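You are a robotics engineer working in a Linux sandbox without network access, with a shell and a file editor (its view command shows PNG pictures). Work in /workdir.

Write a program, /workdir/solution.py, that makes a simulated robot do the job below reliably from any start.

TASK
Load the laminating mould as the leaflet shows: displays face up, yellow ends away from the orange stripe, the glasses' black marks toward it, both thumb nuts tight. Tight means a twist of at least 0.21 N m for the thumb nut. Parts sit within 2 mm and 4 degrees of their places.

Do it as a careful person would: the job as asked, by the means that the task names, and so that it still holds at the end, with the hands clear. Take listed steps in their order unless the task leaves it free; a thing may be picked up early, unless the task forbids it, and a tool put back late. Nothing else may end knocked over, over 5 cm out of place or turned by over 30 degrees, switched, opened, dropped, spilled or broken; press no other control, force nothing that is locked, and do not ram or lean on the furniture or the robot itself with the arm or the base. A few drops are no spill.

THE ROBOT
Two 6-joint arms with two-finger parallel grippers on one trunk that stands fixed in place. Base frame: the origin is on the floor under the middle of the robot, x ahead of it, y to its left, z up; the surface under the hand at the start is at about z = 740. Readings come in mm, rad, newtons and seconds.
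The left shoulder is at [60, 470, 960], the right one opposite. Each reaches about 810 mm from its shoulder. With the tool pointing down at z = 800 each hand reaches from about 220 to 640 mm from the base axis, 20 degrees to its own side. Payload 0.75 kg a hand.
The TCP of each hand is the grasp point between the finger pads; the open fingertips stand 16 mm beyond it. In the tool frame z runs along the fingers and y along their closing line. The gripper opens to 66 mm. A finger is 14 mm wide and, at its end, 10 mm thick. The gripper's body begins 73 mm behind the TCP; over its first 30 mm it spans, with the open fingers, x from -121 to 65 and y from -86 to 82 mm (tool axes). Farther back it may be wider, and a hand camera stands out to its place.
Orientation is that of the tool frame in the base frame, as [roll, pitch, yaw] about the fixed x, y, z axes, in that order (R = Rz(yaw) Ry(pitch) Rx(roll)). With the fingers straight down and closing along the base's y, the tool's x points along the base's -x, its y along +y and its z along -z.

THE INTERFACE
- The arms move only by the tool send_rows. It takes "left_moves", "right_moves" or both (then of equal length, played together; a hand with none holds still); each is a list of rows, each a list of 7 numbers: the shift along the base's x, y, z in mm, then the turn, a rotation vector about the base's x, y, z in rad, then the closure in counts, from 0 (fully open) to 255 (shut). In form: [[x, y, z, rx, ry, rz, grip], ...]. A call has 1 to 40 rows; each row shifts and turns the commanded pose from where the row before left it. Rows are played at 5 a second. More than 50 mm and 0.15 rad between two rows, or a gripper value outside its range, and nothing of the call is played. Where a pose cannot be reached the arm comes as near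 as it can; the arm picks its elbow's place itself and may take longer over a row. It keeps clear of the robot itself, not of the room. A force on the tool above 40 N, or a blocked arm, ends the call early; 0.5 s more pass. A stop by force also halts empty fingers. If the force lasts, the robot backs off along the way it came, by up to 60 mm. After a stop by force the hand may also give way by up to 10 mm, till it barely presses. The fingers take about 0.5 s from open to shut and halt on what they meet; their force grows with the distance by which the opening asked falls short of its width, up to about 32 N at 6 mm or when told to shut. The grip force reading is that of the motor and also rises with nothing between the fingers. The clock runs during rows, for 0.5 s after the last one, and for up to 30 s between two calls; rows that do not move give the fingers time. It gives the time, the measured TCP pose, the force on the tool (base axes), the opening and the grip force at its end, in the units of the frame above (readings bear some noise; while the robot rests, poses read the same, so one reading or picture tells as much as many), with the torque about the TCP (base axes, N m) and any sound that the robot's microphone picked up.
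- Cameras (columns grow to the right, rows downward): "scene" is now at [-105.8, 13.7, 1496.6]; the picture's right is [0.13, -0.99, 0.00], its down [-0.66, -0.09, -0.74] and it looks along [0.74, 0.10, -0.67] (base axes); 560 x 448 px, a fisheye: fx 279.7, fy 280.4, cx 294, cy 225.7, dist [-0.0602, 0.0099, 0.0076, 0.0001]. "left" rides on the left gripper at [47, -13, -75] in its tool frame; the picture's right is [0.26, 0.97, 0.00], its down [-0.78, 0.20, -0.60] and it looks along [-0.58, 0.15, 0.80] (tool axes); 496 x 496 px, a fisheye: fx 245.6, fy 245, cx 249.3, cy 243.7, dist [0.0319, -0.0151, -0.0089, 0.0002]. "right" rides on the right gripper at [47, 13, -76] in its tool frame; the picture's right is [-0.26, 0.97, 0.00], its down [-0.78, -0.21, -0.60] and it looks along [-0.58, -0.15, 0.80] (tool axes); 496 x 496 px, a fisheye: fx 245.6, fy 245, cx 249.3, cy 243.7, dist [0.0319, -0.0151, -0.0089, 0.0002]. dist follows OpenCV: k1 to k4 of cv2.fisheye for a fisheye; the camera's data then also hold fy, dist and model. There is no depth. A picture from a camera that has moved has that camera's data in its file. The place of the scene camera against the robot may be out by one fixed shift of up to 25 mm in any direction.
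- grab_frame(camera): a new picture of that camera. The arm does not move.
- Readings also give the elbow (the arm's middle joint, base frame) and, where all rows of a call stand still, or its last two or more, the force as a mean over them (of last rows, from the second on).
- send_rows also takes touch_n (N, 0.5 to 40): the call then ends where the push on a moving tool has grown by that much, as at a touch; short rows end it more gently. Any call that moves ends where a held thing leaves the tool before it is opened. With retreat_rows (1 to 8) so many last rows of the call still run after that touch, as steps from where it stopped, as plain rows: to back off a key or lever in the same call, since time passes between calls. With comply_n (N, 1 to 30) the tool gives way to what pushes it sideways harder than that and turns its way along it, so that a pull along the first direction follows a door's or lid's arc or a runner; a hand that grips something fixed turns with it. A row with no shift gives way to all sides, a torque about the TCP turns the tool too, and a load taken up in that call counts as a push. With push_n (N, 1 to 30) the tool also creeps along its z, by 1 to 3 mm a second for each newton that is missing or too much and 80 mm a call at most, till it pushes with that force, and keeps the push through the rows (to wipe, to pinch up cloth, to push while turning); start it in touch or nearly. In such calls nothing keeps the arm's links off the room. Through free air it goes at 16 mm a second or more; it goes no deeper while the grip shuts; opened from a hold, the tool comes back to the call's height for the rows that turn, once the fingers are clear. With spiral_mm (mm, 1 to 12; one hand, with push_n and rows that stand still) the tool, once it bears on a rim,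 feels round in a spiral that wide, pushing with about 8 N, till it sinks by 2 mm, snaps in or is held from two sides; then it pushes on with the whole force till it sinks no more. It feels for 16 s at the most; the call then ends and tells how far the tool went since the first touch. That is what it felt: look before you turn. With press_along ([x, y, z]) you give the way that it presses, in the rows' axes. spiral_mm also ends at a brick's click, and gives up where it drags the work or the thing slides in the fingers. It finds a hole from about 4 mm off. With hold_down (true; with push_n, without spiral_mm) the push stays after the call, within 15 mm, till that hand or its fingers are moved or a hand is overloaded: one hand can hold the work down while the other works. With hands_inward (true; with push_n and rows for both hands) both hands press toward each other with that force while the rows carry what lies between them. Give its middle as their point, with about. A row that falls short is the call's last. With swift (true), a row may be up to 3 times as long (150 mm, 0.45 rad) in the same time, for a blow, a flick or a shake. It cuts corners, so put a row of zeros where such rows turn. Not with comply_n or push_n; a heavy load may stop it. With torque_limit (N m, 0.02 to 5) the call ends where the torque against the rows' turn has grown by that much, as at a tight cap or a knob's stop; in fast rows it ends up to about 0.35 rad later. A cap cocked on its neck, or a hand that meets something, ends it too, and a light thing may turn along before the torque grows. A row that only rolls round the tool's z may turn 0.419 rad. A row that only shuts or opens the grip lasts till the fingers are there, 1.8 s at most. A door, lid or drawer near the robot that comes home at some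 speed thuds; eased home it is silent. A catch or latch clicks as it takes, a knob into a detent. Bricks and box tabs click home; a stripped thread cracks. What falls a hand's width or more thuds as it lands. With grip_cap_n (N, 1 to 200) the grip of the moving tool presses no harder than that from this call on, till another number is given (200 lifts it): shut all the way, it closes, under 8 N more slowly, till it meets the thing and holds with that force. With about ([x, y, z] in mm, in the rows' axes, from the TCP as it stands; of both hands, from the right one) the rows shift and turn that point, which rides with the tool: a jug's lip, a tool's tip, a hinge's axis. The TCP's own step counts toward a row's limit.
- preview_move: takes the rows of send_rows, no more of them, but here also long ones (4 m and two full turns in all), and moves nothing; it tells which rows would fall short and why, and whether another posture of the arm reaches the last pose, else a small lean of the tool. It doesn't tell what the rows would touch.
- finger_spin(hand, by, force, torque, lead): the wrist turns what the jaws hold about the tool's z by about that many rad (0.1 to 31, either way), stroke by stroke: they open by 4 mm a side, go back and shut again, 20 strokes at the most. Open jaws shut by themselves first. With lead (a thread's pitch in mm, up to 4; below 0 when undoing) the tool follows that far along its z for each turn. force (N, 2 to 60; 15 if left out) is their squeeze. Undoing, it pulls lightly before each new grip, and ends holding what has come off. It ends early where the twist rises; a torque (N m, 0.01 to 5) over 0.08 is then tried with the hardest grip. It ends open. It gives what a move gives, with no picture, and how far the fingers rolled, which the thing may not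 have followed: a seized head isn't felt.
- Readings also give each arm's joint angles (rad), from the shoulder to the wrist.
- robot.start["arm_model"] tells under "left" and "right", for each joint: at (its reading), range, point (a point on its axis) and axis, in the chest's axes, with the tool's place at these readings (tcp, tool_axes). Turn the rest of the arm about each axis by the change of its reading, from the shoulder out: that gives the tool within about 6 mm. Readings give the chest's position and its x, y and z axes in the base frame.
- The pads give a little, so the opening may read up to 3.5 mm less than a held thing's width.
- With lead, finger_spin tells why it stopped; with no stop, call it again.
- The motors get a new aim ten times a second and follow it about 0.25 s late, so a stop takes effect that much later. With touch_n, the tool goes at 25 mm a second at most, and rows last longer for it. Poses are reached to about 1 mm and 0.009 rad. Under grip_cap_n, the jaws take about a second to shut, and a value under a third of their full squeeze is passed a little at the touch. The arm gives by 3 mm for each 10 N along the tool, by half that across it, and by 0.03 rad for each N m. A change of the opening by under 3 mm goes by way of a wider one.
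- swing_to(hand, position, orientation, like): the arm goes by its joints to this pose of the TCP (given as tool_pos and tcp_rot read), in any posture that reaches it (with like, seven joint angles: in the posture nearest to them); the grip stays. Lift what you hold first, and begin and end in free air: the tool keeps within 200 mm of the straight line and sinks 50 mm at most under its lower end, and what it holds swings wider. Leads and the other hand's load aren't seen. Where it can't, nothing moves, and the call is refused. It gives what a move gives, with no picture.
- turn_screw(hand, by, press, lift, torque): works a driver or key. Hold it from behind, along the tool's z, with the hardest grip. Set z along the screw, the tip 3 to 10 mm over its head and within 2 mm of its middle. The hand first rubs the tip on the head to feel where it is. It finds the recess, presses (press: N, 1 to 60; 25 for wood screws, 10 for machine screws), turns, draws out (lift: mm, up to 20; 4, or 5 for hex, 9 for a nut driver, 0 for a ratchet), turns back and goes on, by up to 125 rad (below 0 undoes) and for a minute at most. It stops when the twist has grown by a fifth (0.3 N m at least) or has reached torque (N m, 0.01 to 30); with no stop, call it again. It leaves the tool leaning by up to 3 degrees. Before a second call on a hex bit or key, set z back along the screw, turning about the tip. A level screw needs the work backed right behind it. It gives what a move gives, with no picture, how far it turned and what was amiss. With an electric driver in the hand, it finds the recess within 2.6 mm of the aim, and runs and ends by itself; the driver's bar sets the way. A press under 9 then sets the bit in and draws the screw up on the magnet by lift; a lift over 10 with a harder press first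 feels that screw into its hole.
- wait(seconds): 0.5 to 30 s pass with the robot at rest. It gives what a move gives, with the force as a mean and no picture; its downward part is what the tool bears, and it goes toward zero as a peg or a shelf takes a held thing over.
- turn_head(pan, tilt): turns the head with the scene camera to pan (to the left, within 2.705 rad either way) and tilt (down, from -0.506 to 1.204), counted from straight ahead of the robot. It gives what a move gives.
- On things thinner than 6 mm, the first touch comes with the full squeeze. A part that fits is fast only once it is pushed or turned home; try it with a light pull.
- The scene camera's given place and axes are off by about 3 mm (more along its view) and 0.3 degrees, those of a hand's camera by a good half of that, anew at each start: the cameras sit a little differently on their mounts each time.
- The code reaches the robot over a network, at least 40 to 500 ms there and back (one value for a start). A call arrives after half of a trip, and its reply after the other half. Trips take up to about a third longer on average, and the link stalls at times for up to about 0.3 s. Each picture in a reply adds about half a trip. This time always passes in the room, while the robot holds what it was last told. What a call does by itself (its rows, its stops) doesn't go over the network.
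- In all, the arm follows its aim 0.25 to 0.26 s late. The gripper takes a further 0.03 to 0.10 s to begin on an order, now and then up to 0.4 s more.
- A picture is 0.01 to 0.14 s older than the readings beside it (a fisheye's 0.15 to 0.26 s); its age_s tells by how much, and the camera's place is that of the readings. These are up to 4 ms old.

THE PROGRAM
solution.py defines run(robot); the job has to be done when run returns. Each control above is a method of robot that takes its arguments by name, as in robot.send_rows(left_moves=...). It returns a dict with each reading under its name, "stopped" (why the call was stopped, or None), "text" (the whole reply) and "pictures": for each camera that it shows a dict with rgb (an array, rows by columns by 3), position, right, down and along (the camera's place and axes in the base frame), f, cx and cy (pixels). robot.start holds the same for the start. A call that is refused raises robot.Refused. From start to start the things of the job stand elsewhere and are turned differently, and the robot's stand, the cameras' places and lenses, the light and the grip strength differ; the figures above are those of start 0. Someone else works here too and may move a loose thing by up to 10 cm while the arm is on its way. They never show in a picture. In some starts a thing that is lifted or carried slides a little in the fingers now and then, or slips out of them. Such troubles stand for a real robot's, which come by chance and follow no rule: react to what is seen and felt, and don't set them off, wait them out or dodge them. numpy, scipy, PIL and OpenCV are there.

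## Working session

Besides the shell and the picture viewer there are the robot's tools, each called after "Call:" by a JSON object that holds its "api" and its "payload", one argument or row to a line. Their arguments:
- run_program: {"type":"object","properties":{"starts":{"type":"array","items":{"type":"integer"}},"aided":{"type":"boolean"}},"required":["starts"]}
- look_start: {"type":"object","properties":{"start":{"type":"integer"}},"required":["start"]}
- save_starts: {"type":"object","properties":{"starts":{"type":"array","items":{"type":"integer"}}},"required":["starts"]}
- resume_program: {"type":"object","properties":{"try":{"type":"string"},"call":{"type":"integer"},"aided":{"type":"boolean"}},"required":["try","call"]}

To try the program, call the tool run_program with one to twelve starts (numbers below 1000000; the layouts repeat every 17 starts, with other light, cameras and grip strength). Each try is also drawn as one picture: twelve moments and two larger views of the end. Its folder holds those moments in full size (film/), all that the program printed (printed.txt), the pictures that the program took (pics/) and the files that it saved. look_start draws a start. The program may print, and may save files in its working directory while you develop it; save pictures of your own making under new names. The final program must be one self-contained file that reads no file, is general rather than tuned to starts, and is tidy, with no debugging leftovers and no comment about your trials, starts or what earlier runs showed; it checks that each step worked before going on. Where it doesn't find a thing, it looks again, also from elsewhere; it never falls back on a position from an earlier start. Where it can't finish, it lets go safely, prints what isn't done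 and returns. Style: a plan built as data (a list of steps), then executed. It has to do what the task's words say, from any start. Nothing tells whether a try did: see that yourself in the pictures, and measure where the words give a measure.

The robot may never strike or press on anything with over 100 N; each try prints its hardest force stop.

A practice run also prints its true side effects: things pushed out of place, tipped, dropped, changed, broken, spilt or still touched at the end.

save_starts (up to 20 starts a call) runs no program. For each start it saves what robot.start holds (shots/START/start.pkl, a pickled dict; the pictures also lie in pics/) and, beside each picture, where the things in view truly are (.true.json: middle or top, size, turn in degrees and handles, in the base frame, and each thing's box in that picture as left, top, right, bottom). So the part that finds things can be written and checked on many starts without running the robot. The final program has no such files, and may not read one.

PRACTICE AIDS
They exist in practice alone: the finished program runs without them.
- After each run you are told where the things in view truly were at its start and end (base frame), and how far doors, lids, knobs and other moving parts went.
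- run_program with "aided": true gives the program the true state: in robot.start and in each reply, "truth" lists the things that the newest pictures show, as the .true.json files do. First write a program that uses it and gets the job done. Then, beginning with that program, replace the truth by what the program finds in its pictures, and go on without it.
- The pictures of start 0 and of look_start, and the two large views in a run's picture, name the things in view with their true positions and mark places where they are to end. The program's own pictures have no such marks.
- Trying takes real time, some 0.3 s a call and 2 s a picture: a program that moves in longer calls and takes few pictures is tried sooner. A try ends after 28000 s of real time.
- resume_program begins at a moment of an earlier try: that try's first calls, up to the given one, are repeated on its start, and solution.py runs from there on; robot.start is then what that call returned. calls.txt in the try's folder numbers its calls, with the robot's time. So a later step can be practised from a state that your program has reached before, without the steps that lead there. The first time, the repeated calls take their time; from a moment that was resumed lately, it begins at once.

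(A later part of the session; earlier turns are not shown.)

```bash
cd /workdir && cat src/40_linkage.py src/45_belief.py src/50_arm.py
```

```text
# ---------------------------------------------------------------- the arms' geometry

def turns(axis, angles):
    """Rotation matrices about one base axis, for an array of angles."""
    i, j = (axis + 1) % 3, (axis + 2) % 3
    R = np.zeros(np.shape(angles) + (3, 3))
    R[..., axis, axis] = 1
    R[..., i, i] = R[..., j, j] = np.cos(angles)
    R[..., j, i] = np.sin(angles)
    R[..., i, j] = -R[..., j, i]
    return R


def poses(R, p):
    T = np.zeros(np.shape(R)[:-2] + (4, 4))
    T[..., :3, :3], T[..., :3, 3], T[..., 3, 3] = R, p, 1
    return T


class Linkage:
    """Waist, shoulder, elbow and a wrist whose three axes meet. Works on arrays of postures."""

    def __init__(self, model, chest):
        self.used = [i for i, (low, high) in enumerate(model["range"]) if high > low]
        self.low, self.high = np.array(model["range"])[self.used].T
        _, shoulder, elbow, _, wrist, _ = np.array(model["point"])[self.used]
        self.shoulder = shoulder + chest
        self.upper, self.fore, self.hand = norm(elbow - shoulder), norm(wrist - elbow), norm(model["tcp"] - wrist)
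        self.signs = np.where([1, 0, 0, 1, 0, 1], -np.sign(model["axis"][0][2]), 1)
        q = self.angles(model["at"])
        heading = rot((0, 0, q[0])) @ (elbow - shoulder)
        self.crook = np.arctan2(heading[0], heading[2]) - q[1]

    def angles(self, readings):
        """The readings, counted alike for both arms."""
        return np.array(readings)[self.used] * self.signs

    def chain(self, q):
        """The tool's pose, and a point on each joint's axis with that axis."""
        q = np.moveaxis(q, -1, 0)
        waist = turns(2, -q[0])
        fore = waist @ turns(1, q[1] + q[2])
        rolled = fore @ turns(2, -q[3])
        R = rolled @ turns(1, q[4]) @ turns(2, -q[5])
        elbow = self.shoulder + self.upper * (waist @ turns(1, q[1] + self.crook))[..., 2]
        wrist = elbow + self.fore * fore[..., 2]
        shoulder = np.broadcast_to(self.shoulder, wrist.shape)
        points = np.stack([shoulder, shoulder, elbow, wrist, wrist, wrist], -2)
        axes = np.stack([-waist[..., 2], waist[..., 1], waist[..., 1], -fore[..., 2], rolled[..., 1], -R[..., 2]], -2)
        return poses(R, wrist + self.hand * R[..., 2]), points, axes

    def tool(self, q):
        return self.chain(q)[0]

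    def jacobian(self, q):
        """How the tool is nudged, in its own frame, by each joint."""
        T, points, axes = self.chain(q)
        return np.r_[T[:3, :3].T @ np.cross(axes, T[:3, 3] - points).T, T[:3, :3].T @ axes.T]

    def weight(self, q):
        """Roughly the torque (N m) of the arm's own weight on each joint."""
        T, points, axes = self.chain(q)
        shoulder, elbow, wrist = points[..., 1, :], points[..., 2, :], points[..., 3, :]
        masses = ((2, (shoulder + elbow) / 2, 0.8), (3, (elbow + wrist) / 2, 0.7), (6, wrist + 90 * T[..., :3, 2], 0.8))
        torque = np.zeros(np.shape(q))
        for joints, centre, kg in masses:
            moment = np.cross(centre[..., None, :] - points, [0, 0, -0.00981 * kg])
            torque[..., :joints] += (moment * axes).sum(-1)[..., :joints]
        return torque

    def solve(self, T):
        """Joint angles for tool poses, with the elbow up and the wrist bent down."""
        d = T[..., :3, 3] - self.hand * T[..., :3, 2] - self.shoulder
        span = norm(d)
        bend = np.arccos(np.clip((span ** 2 - self.upper ** 2 - self.fore ** 2) / (2 * self.upper * self.fore), -1, 1))
        lift = np.arctan2(self.fore * np.sin(bend), self.upper + self.fore * np.cos(bend))
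        upper = np.arctan2(norm(d[..., :2]), d[..., 2]) - lift
        waist = -np.arctan2(d[..., 1], d[..., 0])
        W = np.swapaxes(turns(2, -waist) @ turns(1, upper + bend), -1, -2) @ T[..., :3, :3]
        return np.stack([waist, upper - self.crook, bend + self.crook, -np.arctan2(W[..., 1, 2], W[..., 0, 2]),
                         np.arccos(np.clip(W[..., 2, 2], -1, 1)), -np.arctan2(W[..., 2, 1], -W[..., 2, 0])], -1)

    def room(self, q):
        """How far (rad) a posture stays from the joints' ends, the straight elbow and the straight wrist."""
        low = np.maximum(self.low + 0.03, [-2, -2, self.crook + 0.15, -2.2, 0.2, -4])
        high = np.minimum(self.high - [0.03, 0.012, 0.3, 0.03, 0.05, 0.03], [2, 4, 4, 2.2, 4, 4])
        return np.minimum(q - low, high - q).min(-1)

# ---------------------------------------------------------------- what is known, and how well

class Trouble(Exception):
    """A step did not go as meant."""


class Lost(Trouble):
    """A thing is not where it was thought to be."""

    def __init__(self, thing):
        super().__init__(f"the {thing.kind.name} is not where it should be")
        self.thing = thing


class Belief:
    """One Gaussian over the errors of the arms and cameras and the poses of the things."""

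    def __init__(self):
        self.cov = np.zeros((0, 0))
        self.members = []

    def enrol(self, member, cov):
        member.slot = np.arange(len(cov)) + len(self.cov)
        self.cov = np.pad(self.cov, (0, len(cov)))
        self.members.append(member)
        self.reset(member.slot, cov)

    def reset(self, slot, cov):
        self.cov[slot] = self.cov[:, slot] = 0
        self.loosen(slot, cov)

    def loosen(self, slot, cov):
        self.cov[np.ix_(slot, slot)] += cov

    def step(self, frame, local, slot=None):
        """A frame within a frame. Each is a pose, and how the errors nudge it."""
        J = adjoint(inv(local)) @ frame[1]
        if slot is not None:
            J[:, slot] += np.eye(6)
        return frame[0] @ local, J

    def base(self):
        return np.eye(4), np.zeros((6, len(self.cov)))

    def relative(self, outer, inner):
        """The pose of one frame in another, how the errors nudge it, and its covariance."""
        (A, Ja), (B, Jb) = outer(), inner()
        T = inv(A) @ B
        H = Jb - adjoint(inv(T)) @ Ja
        return T, H, H @ self.cov @ H.T + spread(0.02, 0.005)

    def learn(self, outer, inner, T, info, noise):
        """Takes in a fit: T is the pose found under this belief widened by noise, info what the picture added."""
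        now, H, cov = self.relative(outer, inner)
        T = now @ nudge(cov @ np.linalg.solve(cov + noise, between(now, T)))
        for _ in range(3):
            now, H, cov = self.relative(outer, inner)
            change = self.cov @ H.T @ np.linalg.solve(cov, between(now, T))
            for member in self.members:
                member.correct(change[member.slot])
        link = self.cov @ H.T
        self.cov -= link @ np.linalg.solve(np.eye(6) + info @ (cov + noise), info) @ link.T
        self.cov = (self.cov + self.cov.T) / 2

    def measure(self, outer, inner, T, cov):
        """Takes in that one frame stands at T in the other, give or take cov."""
        now, _, prior = self.relative(outer, inner)
        found = now @ nudge(prior @ np.linalg.solve(prior + cov, between(now, T)))
        self.learn(outer, inner, found, np.linalg.inv(cov), 0)


class Thing:
    """A thing on the table. Its pose is kept in the frame of what carries it: the table, the mould or a hand."""

    def __init__(self, belief, kind, T, cov):
        self.belief, self.kind, self.shape = belief, kind, kind.tracked
        self.carrier, self.local = None, T
        self.under = []         # the sheets that lie on it
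        self.ends = 0.0         # how sure it is which end is which
        self.fresh = False      # whether it was seen from close by since it last moved
        self.misses = 0         # how often a hand has failed to take it
        self.shoves = 0         # how often it was drawn along
        self.screwed = 0.0      # how far a nut was turned down its stud (rad)
        self.tight = False
        belief.enrol(self, cov)

    def correct(self, d):
        self.local = self.local @ nudge(d)

    def frame(self):
        return self.belief.step(self.carrier.frame() if self.carrier else self.belief.base(), self.local, self.slot)

    @property
    def T(self):
        return self.carrier.T @ self.local if self.carrier else self.local

    def hand_to(self, carrier):
        self.local, H, _ = self.belief.relative(carrier.frame if carrier else self.belief.base, self.frame)
        self.carrier, cov = carrier, self.belief.cov
        cov[self.slot] = H @ cov
        cov[:, self.slot] = cov @ H.T

    def turn(self, by):
        """Takes the thing's frame to be turned by that much against what it was."""
        self.local, A, cov = self.local @ by, adjoint(inv(by)), self.belief.cov
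        cov[self.slot] = A @ cov[self.slot]
        cov[:, self.slot] = cov[:, self.slot] @ A.T

    def loosen(self, mm, degrees):
        """Adds doubt along the thing's axes, or along the tool's if a hand holds it."""
        A = adjoint(inv(self.local)) if isinstance(self.carrier, Arm) else np.eye(6)
        self.belief.loosen(self.slot, A @ spread(mm, degrees) @ A.T)

    def put(self, local, mm, degrees):
        self.local = local
        self.belief.reset(self.slot, spread(mm, degrees))

# ---------------------------------------------------------------- driving an arm

class Servo:
    """Learns how far the command has to lead the joints, for their sag and their friction."""

    def __init__(self, linkage, q):
        self.linkage = linkage
        self.sag = -np.array([0, 3.2, 3.0, 12.0, 10.0, 0]) / 1000
        self.band = np.array([5.3, 12.5, 6.2, 2.6, 2.3, 5.3]) / 1000
        self.aim = self.command(q, 0)
        self.cov = np.diag(np.r_[np.zeros(6), 0.3 * self.sag, 0.2 * self.band + 0.0005] ** 2)
        self.doubt(4.0)

    def doubt(self, mm):
        self.cov[:6, :6] += spread(mm, mm / 7)

    def command(self, q, ways):
        """The pose to ask for, so that the joints get to q, each moving its way (-1, 0 or 1)."""
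        c = np.clip(q + self.sag * self.linkage.weight(q) + self.band * ways, self.linkage.low, self.linkage.high - 0.004)
        return self.linkage.tool(c)

    def learn(self, aim, q, ways):
        """Compares the joints with the command that led them there."""
        weight, c = self.linkage.weight(q), self.linkage.solve(aim)
        axes = np.eye(6)
        axes[:3, :3] = aim[:3, :3].T
        joints = np.linalg.solve(self.linkage.jacobian(c), axes)
        H = np.c_[-joints, np.diag(weight), np.diag(ways)]
        miss = c - q - self.sag * weight - self.band * ways
        noise = np.diag(np.where(ways == 0, self.band + 0.001, 0.0013) ** 2) + joints @ spread(0.6, 0.14) @ joints.T
        if miss @ np.linalg.solve(H @ self.cov @ H.T + noise, miss) > 20:
            self.doubt(3.0)
        gain = self.cov @ H.T @ np.linalg.inv(H @ self.cov @ H.T + noise)
        self.cov -= gain @ H @ self.cov
        d = gain @ miss
        self.aim = pose(self.aim[:3, :3] @ rot(d[3:6]), self.aim[:3, 3] + d[:3])
        self.sag, self.band = self.sag + d[6:12], np.maximum(self.band + d[12:], 0.001)


class Arm:
    """One arm with its hand and camera. Poses are true ones, postures are readings."""

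    PLAY = np.diag((np.array([0.8, 0.8, 1.0, 1.5, 1.5, 1.5]) / 1000) ** 2)

    def __init__(self, robot, hand, belief):
        self.robot, self.hand, self.belief = robot, hand, belief
        start = robot.start
        self.linkage = Linkage(start["arm_model"][hand], np.round(np.array(start["chest position"]), -1))
        self.read(start)
        self.servo = Servo(self.linkage, self.q)
        self.grip, self.load, self.hold = 0, None, None
        side = np.sign(self.linkage.shoulder[1])
        self.parked = self.linkage.solve(pose(rot((0, 0, 0.5 * side)) @ DOWN, self.linkage.shoulder + [210, 130 * side, 60]))
        self.lens = View(start["pictures"][hand])
        self.eye = inv(self.linkage.tool(self.q)) @ self.lens.T
        # The errors: each joint's offset, its play just now, its give under the arm's weight; the camera's mount.
        self.error = np.zeros((3, 6))
        deviations = np.r_[[0.02, 0.02, 0.02, 0.04, 0.04, 0.04], np.zeros(6), [0, 0.001, 0.001, 0.01, 0.01, 0], [1.8, 1.8, 2.5], [0.005] * 3]
        belief.enrol(self, np.diag(deviations ** 2))
        belief.reset(self.slot[6:12], self.PLAY)
        self.find_fingers(self.lens)
        mask_gripper(self.lens, self.eye, OPEN)

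    def correct(self, d):
        self.error += d[:18].reshape(3, 6)
        self.eye = self.eye @ nudge(d[18:])

    def read(self, reply):
        self.q = self.linkage.angles(reply[self.hand + "_joint angles"])
        self.gap = reply[self.hand + "_finger_gap"]
        self.twist = reply[self.hand + "_moment"] @ self.linkage.tool(self.q)[:3, 2]
        self.reply = reply

    def bias(self, q):
        return self.error[0] + self.error[2] * self.linkage.weight(q)

    def pose_at(self, q):
        return self.linkage.tool(q + self.bias(q))

    def solve(self, T):
        q = self.linkage.solve(T)
        return q - self.bias(q)

    def frame(self, earlier=None):
        """The tool's frame now, or in an earlier posture."""
        q, play = (self.q, 1) if earlier is None or earlier is self.q else (earlier, 0)
        q = q + self.bias(q) + play * self.error[1]
        J, joints = np.zeros((6, len(self.belief.cov))), self.linkage.jacobian(q)
        J[:, self.slot[:18]] = np.c_[joints, play * joints, joints * self.linkage.weight(q)]
        return self.linkage.tool(q), J

    def camera(self, earlier=None):
        return self.belief.step(self.frame(earlier), self.eye, self.slot[18:])

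    @property
    def T(self):
        return self.frame()[0]

    def load_points(self):
        """The outside of what the hand holds, in the tool frame."""
        return apply(self.load.local, skin(self.load.shape)) if self.load else None

    def find_fingers(self, view):
        """Learns how the camera sits on the hand from the fingers in its picture."""
        T, _, cov = self.belief.relative(self.camera, self.frame)
        found = fit(view, finger_lines(self.gap), T, cov + spread(0.3, 0.3))
        if found and found.share > 0.3:
            self.belief.learn(self.camera, self.frame, found.T, found.info, spread(0.3, 0.3))

    def picture(self):
        view = View(self.robot.grab_frame(camera=self.hand)["pictures"][self.hand], functools.partial(self.camera, self.q))
        mask_gripper(view, self.eye, self.gap)
        return view

    def send(self, aims, grips, **options):
        """Plays commanded poses. Tells whether all of them were played."""
        rows = []
        for aim, grip in zip(aims, grips):
            step = np.r_[aim[:3, 3] - self.servo.aim[:3, 3], rotvec(aim[:3, :3] @ self.servo.aim[:3, :3].T)]
            parts = int(max(norm(step[:3]) / 49, norm(step[3:]) / 0.148)) + 1
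            rows += [[*(step / parts).tolist(), int(grip)]] * parts
            self.servo.aim, self.grip = aim, grip
        for first in range(0, len(rows), 40):
            self.take(self.robot.send_rows(**{self.hand + "_moves": rows[first:first + 40]}, **options))
            if self.reply["stopped"] or "out of reach" in self.reply["text"]:
                self.lose_aim()
                if self.load and "left the tool" in self.reply["text"]:
                    raise Lost(self.load)
                return False
        return True

    def take(self, reply):
        before = self.q
        self.read(reply)
        moved = np.flatnonzero(np.abs(self.q - before) > 0.002)
        self.error[1, moved] = 0
        self.belief.reset(self.slot[6 + moved], self.PLAY[np.ix_(moved, moved)])
        self.servo.doubt(min(1.0, 0.1 + 1.5 * np.abs(self.q - before).max()))

    def lose_aim(self):
        self.servo.aim = self.linkage.tool(self.q)
        self.servo.doubt(6.0)

    def follow(self, path, pace, free=True):
        """Moves through the postures, at pace mm a row at the most and gently at both ends."""
        path = np.vstack([self.q, path])
        tools = self.linkage.tool(path)
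        steps = np.maximum(norm(np.diff(tools[:, :3, 3], axis=0)), 330 * norm(np.diff(tools[:, :3, :3], axis=0)).max(1))
        run = np.r_[0, np.cumsum(steps + 1e-6)]
        marks, stride = [0.0], 0.0
        while marks[-1] < run[-1]:
            stride = min(pace, 2.2 * stride + 6, 0.6 * (run[-1] - marks[-1]) + 1.5)
            marks.append(marks[-1] + stride)
        path = np.array([np.interp(marks, run, joint) for joint in path.T]).T
        recent = path[1:] - path[np.maximum(np.arange(len(path) - 1) - 2, 0)]
        ahead = path[np.minimum(np.arange(1, len(path)) + 2, len(path) - 1)] - path[:-1]
        ways = np.where(np.abs(ahead) > 0.004, np.sign(ahead), np.sign(recent) * (np.abs(recent) > 0.0012))
        aims = list(self.servo.command(path[1:], ways))
        lead = aims[-1]
        aims += [lead, self.servo.command(path[-1], 0)] if free else [lead]
        before = self.q
        played = self.send(aims, [self.grip] * len(aims))
        if played and free:
            self.servo.learn(lead, self.q, ways[-1] * (np.abs(self.q - before) > 0.001))
        return played

    def line(self, T):
        """Postures along the straight way to a pose."""
        start = self.pose_at(self.q)
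        d = between(start, T)
        count = int(max(norm(d[:3]) / 5, norm(d[3:]) / 0.03)) + 1
        return self.solve(np.array([start @ nudge(d * (k + 1) / count) for k in range(count)]))

    def settle(self, T, within=1.0, tries=2):
        """Brings the tool to a pose close by. Gives how far off it stays (mm; height and turn count less)."""
        for attempt in range(tries + 1):
            off = np.hypot(norm((self.T - T)[:3, 3] * [1, 1, 0.25]), 40 * norm(between(self.T, T)[3:]))
            if off < within or attempt == tries:
                return off
            self.follow(self.line(T) - self.error[1], 12)

    def roll(self, angle, step, lead, **options):
        """Turns the hand about its axis, step rad a row, and advances by lead mm for each turn. Tells whether it got there."""
        angles = np.linspace(0, angle, int(angle / step) + 2)[1:]
        aims = [self.servo.aim @ flat(0, 0, lead * a / (2 * np.pi), a) for a in angles]
        return self.send(aims, [self.grip] * len(aims), **options)

    def stay(self, rows, **options):
        """Lets the robot move the tool by feel, after which its aim is no longer known."""
        self.send([self.servo.aim] * rows, [self.grip] * rows, **options)
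        self.lose_aim()

    def jaws(self, gap, rows=2, **options):
        grip = round(255 * (1 - np.clip(gap / OPEN, 0, 1)))
        self.send([self.servo.aim] * rows, [grip] * rows, **options)


class Head:
    """The scene camera, whose place is out by one shift."""

    def __init__(self, robot, belief):
        self.robot, self.belief, self.error = robot, belief, np.zeros(6)
        belief.enrol(self, spread(13, 0.3))

    def correct(self, d):
        self.error += d

    def camera(self, T):
        J = np.zeros((6, len(self.belief.cov)))
        J[:, self.slot] = np.eye(6)
        J[:3, self.slot[:3]] = T[:3, :3].T
        return shift(*self.error[:3]) @ T @ pose(rot(self.error[3:])), J

    def picture(self, pan, tilt):
        self.robot.turn_head(pan=pan, tilt=tilt)
        self.robot.wait(seconds=0.5)
        view = View(self.robot.grab_frame(camera="scene")["pictures"]["scene"])
        view.camera = functools.partial(self.camera, view.T)
        return view
```

```bash
cd /workdir && cat src/30_view.py src/32_fingers.py src/35_fit.py src/37_find.py
```

```text
# ---------------------------------------------------------------- pictures

class Image:
    """Colours, and where they show the table and not the robot."""

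    def __init__(self, rgb, clear):
        self.rgb, self.clear, self.known_ridges = rgb, clear, {}

    @property
    @functools.lru_cache(24)
    def smooth(self):
        return cv2.GaussianBlur(self.rgb.astype(np.float32), (0, 0), 0.6)

    def sample(self, pixels):
        grid = pixels.reshape(len(pixels), -1, 2).astype(np.float32)
        return cv2.remap(self.smooth, grid, None, cv2.INTER_LINEAR).reshape(pixels.shape[:-1] + (3,))

    def shows(self, pixels):
        h, w = self.clear.shape
        ij = np.rint(pixels).astype(int)
        return self.clear[np.clip(ij[..., 1], 0, h - 1), np.clip(ij[..., 0], 0, w - 1)] > 0

    def ridges(self, cue):
        """The pixels that lie on edges, with their strength and their inward direction."""
        if cue not in self.known_ridges:
            gx, gy = (cv2.Sobel(self.smooth, cv2.CV_32F, a, b) / 8 for a, b in ((1, 0), (0, 1)))
            if cue == ANY:
                xx, yy, xy = ((a * b) @ np.full(3, 1 / 3, np.float32) for a, b in ((gx, gx), (gy, gy), (gx, gy)))
                size, angle = np.sqrt(xx + yy), 0.5 * np.arctan2(2 * xy, xx - yy)
            else:
                gx, gy = gx @ MIXES[cue], gy @ MIXES[cue]
                size, angle = np.hypot(gx, gy), np.arctan2(gy, gx)
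            x, y = np.meshgrid(*(np.arange(n, dtype=np.float32) for n in size.shape[::-1]))
            ridge = (self.clear > 0) & (size > 1.2)
            for s in (1, -1):
                ridge &= size >= cv2.remap(size, x + s * np.cos(angle), y + s * np.sin(angle), cv2.INTER_LINEAR)
            self.known_ridges[cue] = np.c_[x[ridge], y[ridge]], size[ridge] ** 2 / (size[ridge] ** 2 + 4.0 ** 2), angle[ridge]
        return self.known_ridges[cue]

    def edge_maps(self, cue, corner, size, cell=1):
        """For each of 16 inward directions, how near each cell of a window lies to an edge of that direction (0 to 255)."""
        pixels, strength, angle = self.ridges(cue)
        cells = np.rint((pixels - corner) / cell).astype(int)
        inside = ((cells >= 0) & (cells < size)).all(1)
        (x, y), strength, angle = cells[inside].T, strength[inside], angle[inside] * 8 / np.pi
        count = 8 if cue == ANY else 16
        layers = np.zeros((count, size[1], size[0]), np.float32)
        for k in np.rint(angle) + np.array([[-1], [0], [1]]):
            np.add.at(layers, (k.astype(int) % count, y, x), np.float32(strength * np.clip(2.2 - 1.57 * np.abs(angle - k), 0, 1)))
        maps = [cv2.convertScaleAbs(cv2.GaussianBlur(layer, (7, 7), 1.3), alpha=830 / cell) for layer in layers]
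        return np.array(maps * (16 // count))


class View(Image):
    """One picture, with its lens. T is the camera's pose as read; camera() gives it as believed."""

    def __init__(self, picture, camera=None):
        rgb = np.asarray(picture["rgb"])
        super().__init__(rgb, np.zeros(rgb.shape[:2], np.uint8))
        self.camera = camera
        self.f = np.array([picture["f"], picture["fy"]], float)
        self.c = np.array([picture["cx"], picture["cy"]], float)
        self.k = np.array(picture["dist"], float)
        axes = np.array([picture["right"], picture["down"], picture["along"]]).T
        self.T = pose(Rotation.from_matrix(axes).as_matrix(), picture["position"])
        lit = cv2.convexHull(cv2.findNonZero(cv2.medianBlur((rgb.max(2) > 40).astype(np.uint8), 5)))
        cv2.circle(self.clear, tuple(int(v) for v in self.c), int(norm(lit[:, 0] - self.c).max()) - 4, 1, -1)
        self.clear[:3] = self.clear[-3:] = self.clear[:, :3] = self.clear[:, -3:] = 0

    def bend(self, angle):
        a = angle * angle
        return angle * (1 + a * (self.k[0] + a * (self.k[1] + a * (self.k[2] + a * self.k[3]))))

    def project(self, points):
        """Pixels of points that are given in the camera's frame."""
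        r = np.maximum(np.hypot(points[..., 0], points[..., 1]), 1e-9)
        scale = self.bend(np.minimum(np.arctan2(r, points[..., 2]), 1.45)) / r
        return points[..., :2] * scale[..., None] * self.f + self.c

    def locate(self, points):
        """Pixels of points that are given in the base frame."""
        return self.project(apply(inv(self.camera()[0]), points))

    def worth(self, points):
        """How well the picture shows each point: 0 if not at all or at a slant, more the nearer it is."""
        sights = points - self.camera()[0][:3, 3]
        return self.shows(self.locate(points)) * np.clip((-unit(sights)[:, 2] - 0.5) / 0.3, 0, 1) * 250 / norm(sights)

    def from_above(self, low, high, z, cell):
        """The level z between two corners as seen from above: columns run along x, rows along y."""
        x, y = np.meshgrid(np.arange(low[0], high[0], cell), np.arange(low[1], high[1], cell))
        pixels = self.locate(np.dstack([x, y, np.full_like(x, z)]))
        clear = cv2.erode(self.shows(pixels).astype(np.uint8), np.ones((3, 3), np.uint8))
        return Image(cv2.remap(self.rgb, pixels.astype(np.float32), None, cv2.INTER_LINEAR), clear)

    def shadows(self, things, low, size, z, cell):
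        """Where things appear in such a view from above."""
        mask, eye = np.zeros(size, np.uint8), self.camera()[0][:3, 3]
        for thing in things:
            sights = apply(thing.T, thing.shape.corners) - eye
            shadow = (eye + sights * (z - eye[2]) / np.minimum(sights[:, 2:], -20))[:, :2]
            cv2.fillConvexPoly(mask, cv2.convexHull(np.rint((shadow - low) / cell).astype(np.int32)), 1)
        return cv2.dilate(mask, np.ones((3, 3), np.uint8)) > 0

# ---------------------------------------------------------------- the gripper

# One finger in the tool frame, y counted outward from its half of the opening.
TIP_FRONT, TIP_BACK = np.array([9.3, 0.5, 18.1]), np.array([-0.7, 0.1, 17.0])
ROOT_BACK, RIDGE_FRONT = np.array([-26.2, 7.1, -53.6]), np.array([17.4, 20.8, -24.8])
FINGER_PARTS = [
    np.array([TIP_FRONT, TIP_BACK, TIP_FRONT + [0, 1, 0], TIP_BACK + [0, 1.5, 0], RIDGE_FRONT, ROOT_BACK,
              [18, 4, -25], [19, 26, -34], [19, 5, -54], [19, 28, -54], [-25, 28, -54], [-25, 7, -58]]),
    np.array([[19 + 10.5 * np.cos(a), y, -47 + 10.5 * np.sin(a)] for a in np.arange(12) * np.pi / 6 for y in (6, 28)]),
    np.array(list(itertools.product((-20, 19.5), (6.5, 31), (-73, -52))), float),
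]


def on_finger(points, side, gap):
    return points * [1, side, 1] + [0, side * gap / 2, 0]


def mask_gripper(view, eye, gap):
    """Takes the gripper out of a hand camera's picture; eye is the camera's pose in the tool frame."""
    covered = np.zeros_like(view.clear)
    for part in FINGER_PARTS:
        pairs = np.array(list(itertools.combinations(part, 2)))
        for side in (1, -1):
            cloud = pairs[:, :1] + np.linspace(0, 1, 7)[:, None] * (pairs[:, 1:] - pairs[:, :1])
            pixels = view.project(apply(inv(eye), on_finger(cloud.reshape(-1, 3), side, gap)))
            cv2.fillConvexPoly(covered, cv2.convexHull(np.rint(pixels).astype(np.int32)), 1)
    a = np.linspace(0.5, 1.5, 40) * np.pi
    rail = view.project(np.c_[np.cos(a), np.sin(a), np.full(40, 0.05)] @ eye[:3, :3])
    cv2.fillPoly(covered, [np.rint(np.r_[rail, rail[::-1] + [0, 900]]).astype(np.int32)], 1)
    view.clear[cv2.dilate(covered, np.ones((9, 9), np.uint8)) > 0] = 0


def finger_lines(gap):
    """The sharp edges of both fingers, as a shape in the tool frame."""
    marks = []
    for side in (1, -1):
        for a, b, t0, t1 in ((TIP_FRONT, TIP_BACK, 0.2, 0.8), (TIP_BACK, ROOT_BACK, 0.03, 0.9), (TIP_FRONT, RIDGE_FRONT, 0.05, 0.75)):
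            ends = on_finger(np.array([a + t0 * (b - a), a + t1 * (b - a)]), side, gap)
            facing = unit(np.array([47, 0, -75]) - ends[0])
            marks.append((*ends, facing, facing, False, ANY))
    return Shape([Solid(rect(-1, 1, -1, 1), -300, -299, edges="")], marks, step=1.0)


# ---------------------------------------------------------------- fitting a shape to a picture

def unhidden(view, points, blockers):
    """Which of the points, given in the camera's frame, the picture shows."""
    keep = view.shows(view.project(points))
    for body, place, margin, beyond in blockers:
        back = inv(place)
        keep[keep] = ~body.hides(back[:3, 3], apply(back, points[keep] * (1 + beyond)), margin)
    return keep


class Edges:
    """The edge samples of a shape as they should appear, for its pose T in the camera's frame."""

    def __init__(self, view, shape, T, blockers=(), most=700):
        eye = inv(T)[:3, 3]
        i = shape.visible(eye)
        points = apply(T, shape.points[i])
        pixels = view.project(points)
        pick = np.flatnonzero(unhidden(view, points, blockers))
        stride = max(1.0, len(pick) / most)
        pick = pick[(np.arange(int(len(pick) / stride)) * stride).astype(int)]
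        self.index = i = i[pick]
        self.pixels, points = pixels[pick], points[pick]
        moved = np.stack([view.project(points + 0.01 * axis) - self.pixels for axis in T[:3, :3].T], 2) / 0.01
        self.flow = np.concatenate([moved, np.cross(shape.points[i][:, None], moved)], 2)
        along = np.einsum("nij,nj->ni", moved, shape.along[i])
        self.weight = np.minimum(norm(along) * shape.length[i] * stride, 8.0)
        self.along = unit(along)
        self.inward = self.along[:, ::-1] * [1, -1]
        outward = np.einsum("nij,nj->ni", moved, shape.outward[i])
        self.inward *= np.where((outward * self.inward).sum(1) > 0, -1, 1)[:, None]
        self.J = np.einsum("ni,nij->nj", self.inward, self.flow)
        sight = eye - shape.points[i]
        outline = (sight * shape.n1[i]).sum(1) * (sight * shape.n2[i]).sum(1) < 0
        self.cue = np.where(outline | shape.marked[i], shape.cue[i], ANY)

    def find(self, view, reach):
        """Offset and contrast of the likeliest edge of the picture across each sample."""
        s = np.arange(-reach - 0.75, reach + 0.76, 0.25)
        line = self.pixels[:, None] + s[:, None] * self.inward[:, None]
        profile = sum(view.sample(line + k * self.along[:, None]) for k in (-1, 0, 1)) / 3
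        step, s = profile[:, 4:] - profile[:, :-4], s[3:-3]
        size = np.where(self.cue[:, None] == ANY, norm(step) / 1.73, np.einsum("nkc,nc->nk", step, MIXES[self.cue]))
        a, b, c = size[:, :-2], size[:, 1:-1], size[:, 2:]
        rank = np.where((b >= a) & (b > c) & (b > 1.5), np.sqrt(np.abs(b)) * np.exp(-(s / reach) ** 2), 0)
        best = np.arange(len(rank)), rank.argmax(1)
        a, b, c = a[best], b[best], c[best]
        offset = s[best[1]] + 0.25 * np.clip(0.5 * (a - c) / np.minimum(a - 2 * b + c, -1e-6), -1, 1)
        return offset, np.where(rank[best] > 0, b, 0)


@dataclass
class Fit:
    T: np.ndarray           # pose in the camera's frame
    info: np.ndarray        # inverse covariance that the picture alone gives
    length: float           # of the edges that should be seen, in pixels
    support: float          # of those that were found
    cost: float             # squared distance from the prior, in standard deviations

    @property
    def share(self):
        return self.support / self.length


def search(view, shape, T, cov, blockers, keep=3):
    """The few poses near T at which the shape's edges lie best on those of the picture."""
    e = Edges(view, shape, T, blockers, most=220)
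    if len(e.index) < 8:
        return []
    random = np.random.default_rng(0)
    stiffness = e.J.T @ e.J / len(e.J)
    wander = np.sqrt(np.trace(stiffness @ cov))
    if wander < 1.0:
        return [T]
    prior = np.linalg.inv(cov)
    facing = np.rint(np.arctan2(e.inward[:, 1], e.inward[:, 0]) * 8 / np.pi).astype(int) % 16
    weight = e.weight / e.weight.sum() / 255
    flow = e.flow.astype(np.float32)
    corner = np.maximum(e.pixels.min(0) - 3 * wander - 6, -1).round()
    span = np.minimum(e.pixels.max(0) + 3 * wander + 6, view.clear.shape[::-1]) - corner

    @functools.cache
    def maps(cue, cell):
        return view.edge_maps(cue, corner, (span / cell).astype(int) + 2, cell)

    def score(d, blur):
        d, cell = d.astype(np.float32), round(blur / 1.3)
        x, y = (np.clip((e.pixels[:, k] - corner[k] + d @ flow[:, k].T) / cell + 0.5, 0, span[k] / cell + 1).astype(int) for k in (0, 1))
        total = -0.004 * ((d @ prior) * d).sum(1)
        for cue in np.unique(e.cue):
            k = e.cue == cue
            total += maps(cue, cell)[facing[k], y[:, k], x[:, k]] @ weight[k]
        return total

    def distinct(d, blur, count):
        d = d[np.argsort(-score(d, blur))[:400]]
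        chosen = []
        while len(d) and len(chosen) < count:
            chosen.append(d[0])
            d = d[(((d - d[0]) @ stiffness) * (d - d[0])).sum(1) > (0.6 * blur) ** 2]
        return np.array(chosen)

    blurs = [b for b in (5.0, 2.5, 1.3) if b < max(wander, 1.4)]
    d = random.standard_normal((int(np.clip(300 * wander, 600, 4000)), 6)) @ np.linalg.cholesky(cov).T * 1.2
    d[0] = 0
    for blur, count in zip(blurs, (24, 12, 8)[-len(blurs):]):
        d = distinct(d, blur, count)
        for size in (1.0, 0.7, 0.5, 0.35):
            steps = np.linalg.cholesky(np.linalg.inv(prior + 6 * stiffness / (size * 1.5 * blur) ** 2))
            tries = d[:, None] + random.standard_normal((len(d), 40, 6)) @ steps.T
            tries[:, 0] = d
            d = tries[np.arange(len(d)), score(tries.reshape(-1, 6), blur).reshape(len(d), -1).argmax(1)]
    return [T @ nudge(x) for x in distinct(d, 1.3, keep)]


def refine(view, shape, T, start, cov, blockers):
    """Draws the pose from start onto the nearest edges; T and cov are the prior."""
    prior, now = np.linalg.inv(cov), start
    for reach in (4.0, 3.0, 2.0, 1.5):
        e = Edges(view, shape, now, blockers)
        if len(e.index) < 8:
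            return None
        offset, contrast = e.find(view, reach)
        strength = contrast ** 2 / (contrast ** 2 + 5.0 ** 2)
        trust = e.weight / (3.0 + e.weight.sum() / 150) / 0.3 ** 2
        d, back = np.zeros(6), between(now, T)
        for _ in range(4):
            close = 1 / (1 + ((offset - e.J @ d) / (0.3 * reach)) ** 2)
            w = strength * close * trust
            info = e.J.T @ (e.J * w[:, None])
            d = np.linalg.solve(info + prior, e.J.T @ (w * offset) + prior @ back)
        now = now @ nudge(d)
    found = (strength * np.exp(-((offset - e.J @ d) / 1.0) ** 2) * e.weight).sum()
    back = between(T, now)
    return Fit(now, info, e.weight.sum(), found, back @ prior @ back)


def fit(view, shape, T, cov, blockers=()):
    """The best pose of the shape near T, or None where too little of it is in the picture."""
    fits = [refine(view, shape, T, start, cov, blockers) for start in search(view, shape, T, cov, blockers)]
    return max((f for f in fits if f), key=lambda f: f.share - 0.003 * f.cost, default=None)


# ---------------------------------------------------------------- finding shapes anywhere on the table

@functools.cache
def stencil(kind):
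    """Samples of the edges that a thing shows from above: places, inward directions and cues."""
    shape = kind.shape
    i = shape.visible(np.array([0, 0, 1e4]))
    i = i[(np.abs(shape.points[i, 2] - kind.level) < 4.5) & (np.abs(shape.along[i, 2]) < 0.1)]
    i = i if kind.big else i[shape.cue[i] != ANY]
    run = np.cumsum(shape.length[i])
    i = i[np.searchsorted(run, (np.arange(90) + 0.5) * run[-1] / 90)]
    return shape.points[i, :2], np.arctan2(-shape.outward[i, 1], -shape.outward[i, 0]), shape.cue[i]


def candidates(view, kind, low, high, known):
    """The poses between two corners at which a thing may lie in the picture, each with a score.
    Big things are sought in the head's pictures, small ones in those of the hands."""
    points, inward, cues = stencil(kind)
    floor, cell = TABLE + 8 * (kind in SHEETS), 3.5 if kind.big else 1.5 if kind.shape.radius < 50 else 2.0
    cells = lattice(np.arange(low[0], high[0] + 19, 20), np.arange(low[1], high[1] + 19, 20), (floor,))
    cells = cells[view.worth(cells) > (0 if kind.big else 0.35)]
    if len(cells) < 2 or kind.big != (view.T[2, 3] > TABLE + 550):
        return []
    low, high = cells.min(0)[:2] - 10, cells.max(0)[:2] + 10
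    rim = int(norm(points).max() / cell) + 2
    plan = view.from_above(low - rim * cell, high + rim * cell, floor + kind.level, cell)
    window = low - rim * cell, plan.clear.shape, floor + kind.level, cell
    plan.clear[view.shadows(known, *window)] = 0
    under = view.shadows([thing for thing in known if thing.kind in SHEETS and kind in SHEETS], *window) * np.uint8(70)
    maps = {cue: np.maximum(plan.edge_maps(cue, 0, under.shape[::-1]), under) for cue in set(cues)}
    height, width = np.array(plan.clear.shape) - 2 * rim
    best, yaws = np.zeros((height, width), np.uint16), np.zeros((height, width))
    for yaw in np.arange(*kind.turned, min(2.4 / rim, 0.17)):
        total = np.zeros_like(best)
        cells = np.rint(points @ turns(2, yaw)[:2, :2].T / cell).astype(int) + rim
        for (x, y), k, cue in zip(cells, np.rint((inward + yaw) * 8 / np.pi).astype(int) % 16, cues):
            total += maps[cue][k, y:y + height, x:x + width]
        yaws[total > best] = yaw
        np.maximum(best, total, out=best)
    rows, columns = np.nonzero((best == cv2.dilate(best, np.ones((7, 7), np.uint8))) & (best > 0.15 * 255 * len(points)))
    found = [(best[r, c] / 255 / len(points), flat(*(low + cell * np.array([c, r])), floor, yaws[r, c])) for r, c in zip(rows, columns)]
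    return sorted(found, key=lambda f: -f[0])[:kind.count + 3 + 10 * under.any()]


def facing(view, kind, T, blockers=()):
    """From 2, if the thing's mark is at the end where the pose T has it, to -2, if it is at the other."""
    on, beside, mix = kind.mark
    verdict = 0.0
    for sign, end in ((1, T), (-1, T @ HALF_TURN)):
        a, b = apply(end, on), apply(end, beside)
        keep = unhidden(view, a, blockers) & unhidden(view, b, blockers)
        if keep.sum() >= 3:
            near = np.array([view.project(apply(end, on[keep] + [0, y, 0])) for y in (-1.2, 0, 1.2)])
            contrast = np.median((view.sample(near) @ mix).max(0) - view.sample(view.project(b[keep])) @ mix)
            verdict += sign * np.clip(2 * contrast - 1, -1, 1)
    return verdict
```

```bash
cd /workdir && cat dev/ed.py dev/rec.py dev/build.py dev/replay.py dev/n.sh; cat dev/t29.py; ls runs | tail -12; du -sh runs; df -h /workdir | tail -1
```

```text
def sub(p,a,b):
    import glob
    p=glob.glob('/workdir/src/'+p+'*')[0]; s=open(p).read(); assert s.count(a)==1,(p,s.count(a),a); open(p,'w').write(s.replace(a,b))
def cut(p,a,b,new=''):
    import glob
    p=glob.glob('/workdir/src/'+p+'*')[0]; s=open(p).read(); i=s.index(a); j=s.index(b,i) if b else len(s); open(p,'w').write(s[:i]+new+s[j:])

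import pickle as _pickle, time as _time, traceback as _tb
D6=np.array([1,1,1,57.3,57.3,57.3])
def describe(m):
    t=m.thing; s=t.kind.name.split()[-1][:3]+'(%d,%d,%.1f)'%tuple(t.T[:3,3]-[0,0,740])+m.arm.hand[0].upper()+('*' if t.fresh else '')+('H' if t.carrier is m.arm else '')
    if isinstance(m,Shove): d=(t.T@m.to); return s+' SHOVE%.1f[%d,%d,%d]g%d'%(m.risk,*(d[:2,3]-t.T[:2,3]),np.degrees(yaw_of(m.to)),m.gap)
    H=m.hold.after; lean=np.arcsin(H[2,0]); sk=np.degrees(norm(between(m.hold.before,H)[3:])); p=apply(H,[0,0,TIP])
    return s+' %.1f/%.1f'%(m.hold.risk,m.risk)+(' l%.2f'%lean if abs(lean)>.01 else '')+(' s%d'%sk if sk>1 else '')+(' r%.2f'%H[2,1] if abs(H[2,1])>.01 else '')+' p%d,%d,%d'%tuple(p)+(' >' if not m.final else ' =')+'(%d,%d,%d)'%tuple(m.to[:3,3]-[0,0,740])
class _Rec:
    def __init__(s,robot): s.robot=robot; s.start=robot.start; s.Refused=robot.Refused; s.old=[]; s.resume(); s.log=[('start',{},s.start)]
    def resume(s):
        if s.start['time']>1:
            run,call=open('/workdir/dev/resume.txt').read().split()
            s.old=_pickle.load(open(f'/workdir/runs/{run}/log.pkl','rb'))[:int(call)+1]; s.start=s.old[0][2]
    def __getattr__(s,name):
        def call(**kw):
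            if len(s.log)<len(s.old):
                e=s.old[len(s.log)]; assert e[0]==name and set(e[1])==set(kw),('diverged',len(s.log),name,e[0]); s.log.append(e); return e[2]
            r=getattr(s.robot,name)(**kw); s.log.append((name,kw,r))
            if r.get('stopped') or 'out of reach' in r.get('text','') or 'sound' in r.get('text',''): note('!!',name,r.get('stopped'),[l for l in r['text'].split('\n') if 'reach' in l or 'sound' in l])
            return r
        return call
_run=run
_notes=open('notes.txt','w')
REC=None
def note(*a):
    _notes.write('[%d] '%(len(REC.log)-1)+' '.join(np.array2string(x,precision=2,suppress_small=True,max_line_width=200) if isinstance(x,np.ndarray) else '%.2f'%x if isinstance(x,(float,np.floating)) else str(x) for x in a)+'\n'); _notes.flush()
_sight=Bench.sight
def _sight2(s,view,thing,least=0.5):
    out=_sight(s,view,thing,least); e=REC.log[-1]
    if e[0]=='grab_frame' and view.rgb is np.asarray(e[2]['pictures'][e[1]['camera']]['rgb']):
        e[2].update(cam=view.camera()[0],things=[(t.kind.name,t.T) for t in s.things if t.kind is not BOARD])
    return out
Bench.sight=_sight2
def run(robot):
    global REC
    REC=_Rec(robot)
    try: _run(REC)
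    except Exception: print(_tb.format_exc()[-900:])
    finally: _pickle.dump(REC.log,open('log.pkl','wb')); note('END cpu',_time.process_time())
import glob,sys
parts=[open(f).read() for f in sorted(glob.glob('/workdir/src/[0-8]*.py'))]
open('/workdir/dev/lib.py','w').write(''.join(parts))
if len(sys.argv)>1:
    open('/workdir/solution.py','w').write(''.join(parts)+''.join(open(f).read() for f in sys.argv[1:]))
"""usage: from replay import *; S=load_solution(path); S['_run'](Replay(run))"""
import pickle,glob,numpy as np
class End(BaseException): pass
class Replay:
    Refused=type('Refused',(Exception,),{})
    def __init__(s,run,stop=None,strict=True):
        s.full=pickle.load(open(f'/workdir/runs/{run}/log.pkl','rb')); s.start=s.full[0][2]; s.log=s.full[:1]; s.stop=stop or len(s.full); s.strict=strict
    def __getattr__(s,name):
        def call(**kw):
            n=len(s.log)
            if n>=s.stop: raise End()
            e=s.full[n]
            if s.strict and (e[0]!=name or set(kw)!=set(e[1])): print('diverged at',n,name,list(kw),e[0],list(e[1])); raise End()
            s.log.append(e); return e[2]
        return call
def fmt(a): return ' '.join(np.array2string(x,precision=2,suppress_small=True,max_line_width=200) if isinstance(x,np.ndarray) else '%.2f'%x if isinstance(x,float) else str(x) for x in a)
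def program(run,path=None,stop=None,quiet=True):
    src=open(path or f'/workdir/runs/{run}/solution.py').read().split('\nimport pickle as _pickle')[0]
    import types,sys
    M=types.ModuleType('sol'); sys.modules['sol']=M; G=M.__dict__; exec(compile(src,'sol','exec'),G); R=Replay(run,stop); G['REC']=R; G['describe']=lambda m:''; G['D6']=np.array([1,1,1,57.3,57.3,57.3])
    G['note']=(lambda *a:None) if quiet else (lambda *a:print('[%d]'%(len(R.log)-1),fmt(a)))
    return G,R
#!/bin/bash
# n.sh run from to [all]
awk -F'[][]' -v a=${2:-67} -v b=${3:-99999} '$2>=a && $2<=b' /workdir/runs/$1/notes.txt | if [ -z "$4" ]; then grep -v "best \|stack \|  fit .*\] $\|  lay"; else grep -v "best \|stack "; fi | cut -c1-${W:-260}
from cache import *
from scipy.optimize import linear_sum_assignment
STEPS=[(GUIDE,[[flat(sx*BAY,sy*PIN_Y,DECK,np.pi*(sy>0))] for sx in (-1,1) for sy in (1,-1)]),
 (PAD,[[flat(s*BAY,0,24,y) for y in (0,np.pi)] for s in (-1,1)]),(DISPLAY,[[flat(s*BAY,0,28)] for s in (-1,1)]),(GLASS,[[flat(s*BAY,0,30)] for s in (-1,1)]),
 (PLATE,[[flat(0,0,31,y) for y in (0,np.pi)]]),(NUT,[[flat(s*STUD_X,0,50,y) for y in np.arange(12)*np.pi/6] for s in (-1,1)])]
def desc(m):
    t=m.thing; s=' '+t.kind.name.split()[-1][:3]+'(%d,%d)'%tuple(t.T[:2,3])+m.arm.hand[0].upper()
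    if isinstance(m,Shove): d=(t.T@m.to); return s+'SHOVE%.1f[%d,%d,%d]g%d'%(m.risk,*(d[:2,3]-t.T[:2,3]),np.degrees(yaw_of(m.to)),m.gap)
    H=m.hold.after; lean=np.arcsin(H[2,0]); sk=np.degrees(norm(between(m.hold.before,H)[3:])); p=apply(H,[0,0,TIP])
    return s+'%.1f/%.1f'%(m.hold.risk,m.risk)+('l%.2f'%lean if abs(lean)>.01 else '')+('s%d'%sk if sk>1 else '')+('r%.2f'%H[2,1] if abs(H[2,1])>.01 else '')+('>(%d,%d,%d)'%tuple(m.to[:3,3]-[0,0,740]) if not m.final else '')
for i in [int(a) for a in sys.argv[1:] if a.isdigit()]:
    B,v,cv,V,tr=U(open(f'/workdir/cache/f{i}.pkl','rb')).load(); t0=time.process_time(); out=[]
    for t in B.things: t.shoves=0
    for kind,places in STEPS:
        places=[B.mould.T@np.array(p) for p in places]
        while places:
            things=[t for t in B.all(kind) if t.carrier is None]
            R=[Routes(B,t,*B.covers(t)) for t in things]
            legs=[[r.best(p) for p in places] for r in R]
            C=np.array([[l.risk if l else 12 for l in row] for row in legs])
            a,b=min(zip(*linear_sum_assignment(C)),key=lambda ab:C[ab]+20*len(B.covers(things[ab[0]])))
            t=things[a]; g=places.pop(b); s=''; n=0
            goals=lambda u: g if u is t else B.mould.T@np.array([p for k,ps in STEPS if k is u.kind for q in ps for p in q])
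            while n<9:
                u=next(x for x in [t]+B.covers(t) if not x.under)
                m=next_move(B,u,goals,u is not t); n+=1
                if m is None: s+=' NONE '+u.kind.name+str(u.T[:2,3].round()); break
                s+=desc(m); B.uncover(m.thing)
                if isinstance(m,Shove):
                    m.thing.local=m.thing.T@m.to; m.thing.shoves+=1
                    for o in overlapping(B,m.thing): o.under.append(m.thing)
                elif m.final: break
                else: m.thing.local=m.to
            t.local=g[0]; t.hand_to(B.mould); B.uncover(t)
            if 'v' in sys.argv or (n>1 and kind is not NUT) or m is None or m.risk>3: out.append(s)
    print(i,'%.0fs'%(time.process_time()-t0),' |'.join(out),flush=True)
019_start0
019_start14
019_start2
019_start4
020_start17
020_start19
020_start20
020_start21
020_start22
020_start23
020_start24
020_start25
4.1G	runs
/dev/vda        252G  6.3G   75G   8% /
```

```bash
cd /workdir; ls dev/cache | head -50
```

```text
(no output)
```

```bash
cd /workdir/dev && cat cache.py; ls ../cache | tr '\n' ' '; for s in 17 20 22 23 25; do echo == $s; grep "TROUBLE" ../runs/020_start$s/notes.txt | cut -c1-70 | uniq -f1 -c | head -8; done
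```

```text
"""cached survey states: B,scene,views=load_state(i)"""
import pickle,glob,sys,time,numpy as np
import lib
from lib import *
from replay import Replay,End,fmt
lib.note=lambda *a:None
KINDS=[BOARD,REST,MOULD,GUIDE,PAD,DISPLAY,GLASS,PLATE,NUT]
class P(pickle.Pickler):
    def persistent_id(s,o):
        if isinstance(o,Replay): return ('robot',)
        for k in KINDS:
            if o is k: return ('kind',k.name)
            if o is k.shape: return ('shape',k.name)
class U(pickle.Unpickler):
    def persistent_load(s,p):
        if p[0]=='robot': return None
        k=[k for k in KINDS if k.name==p[1]][0]
        return k if p[0]=='kind' else k.shape
def run_of(i): return glob.glob(f'/workdir/runs/01[12]_start{i}')[0].split('/')[-1]
def load_state(i):
    S=U(open(f'/workdir/cache/{i}.pkl','rb')).load()
    for v in [S[1]]+S[2]+S[3]: v.known_ridges={}
    for t in S[0].things: t.under=[]; t.ends=0.0; t.fresh=False; t.misses=0
    return S
if __name__=='__main__':
  for i in map(int,sys.argv[1:]):
    t=time.process_time(); R=Replay(run_of(i)); B=Bench(R); v=find_mould(B); cv=[]
    for a in B.arms: cv+=calibrate(B,a)
    B.board=overview(B,v,BOARD,np.array([600.0, -600.0]), np.array([900.0, 600.0]), (-1.72, -1.42))
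    V=B.survey(LOW,HIGH)
    truth={}
    for n,kw,r in R.full:
        for x in r.get('truth',[]): truth[(x['name'],tuple(x['centre']))]=x
    for a in B.arms: a.reply=None
    P(open(f'/workdir/cache/{i}.pkl','wb')).dump((B,v,cv,V,list(truth.values()))); print(i,len(cv),len(V),round(time.process_time()-t,1))
0.pkl 1.pkl 10.pkl 11.pkl 12.pkl 13.pkl 15.pkl 16.pkl 2.pkl 3.pkl 4.pkl 5.pkl 6.pkl 7.pkl 8.pkl 9.pkl f0.pkl f1.pkl f10.pkl f11.pkl f12.pkl f13.pkl f15.pkl f16.pkl f2.pkl f3.pkl f4.pkl f5.pkl f6.pkl f7.pkl f8.pkl f9.pkl == 17
      1 [70] TROUBLE the end guide is not where it should be
      1 [238] TROUBLE the fingers missed the display
      1 [304] TROUBLE the display is not seated
      2 [424] TROUBLE the thumb nut is not seated
      1 [570] TROUBLE the thumb nut did not go in
      3 [581] TROUBLE the thumb nut is not seated
      1 [644] TROUBLE the thumb nut is not where it should be
      4 [692] TROUBLE a thumb nut is not to be found
== 20
      1 [157] TROUBLE the end guide is not where it should be
     10 [166] TROUBLE no hand gets at the end guide
== 22
      1 [75] TROUBLE the hand does not get to the end guide
      1 [184] TROUBLE the pad is not where it should be
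     10 [197] TROUBLE no hand gets at the pad
== 23
      1 [110] TROUBLE the end guide is not where it should be
      1 [158] TROUBLE the end guide is not seated
      1 [189] TROUBLE the pad is not where it should be
      1 [255] TROUBLE the display is not seated
      1 [296] TROUBLE the display did not go in
      3 [332] TROUBLE the display is not seen in the hand
      1 [345] TROUBLE the display is not where it should be
      1 [390] TROUBLE no hand gets at the glass
== 25
      1 [199] TROUBLE the pad is not seated
      1 [347] TROUBLE the fingers missed the press plate
      1 [361] TROUBLE the mould is not where it should be
      1 [363] TROUBLE the left arm does not get through
      1 [367] TROUBLE the mould is not where it should be
      1 [428] TROUBLE the press plate did not go in
      6 [432] TROUBLE the mould is not where it should be
```

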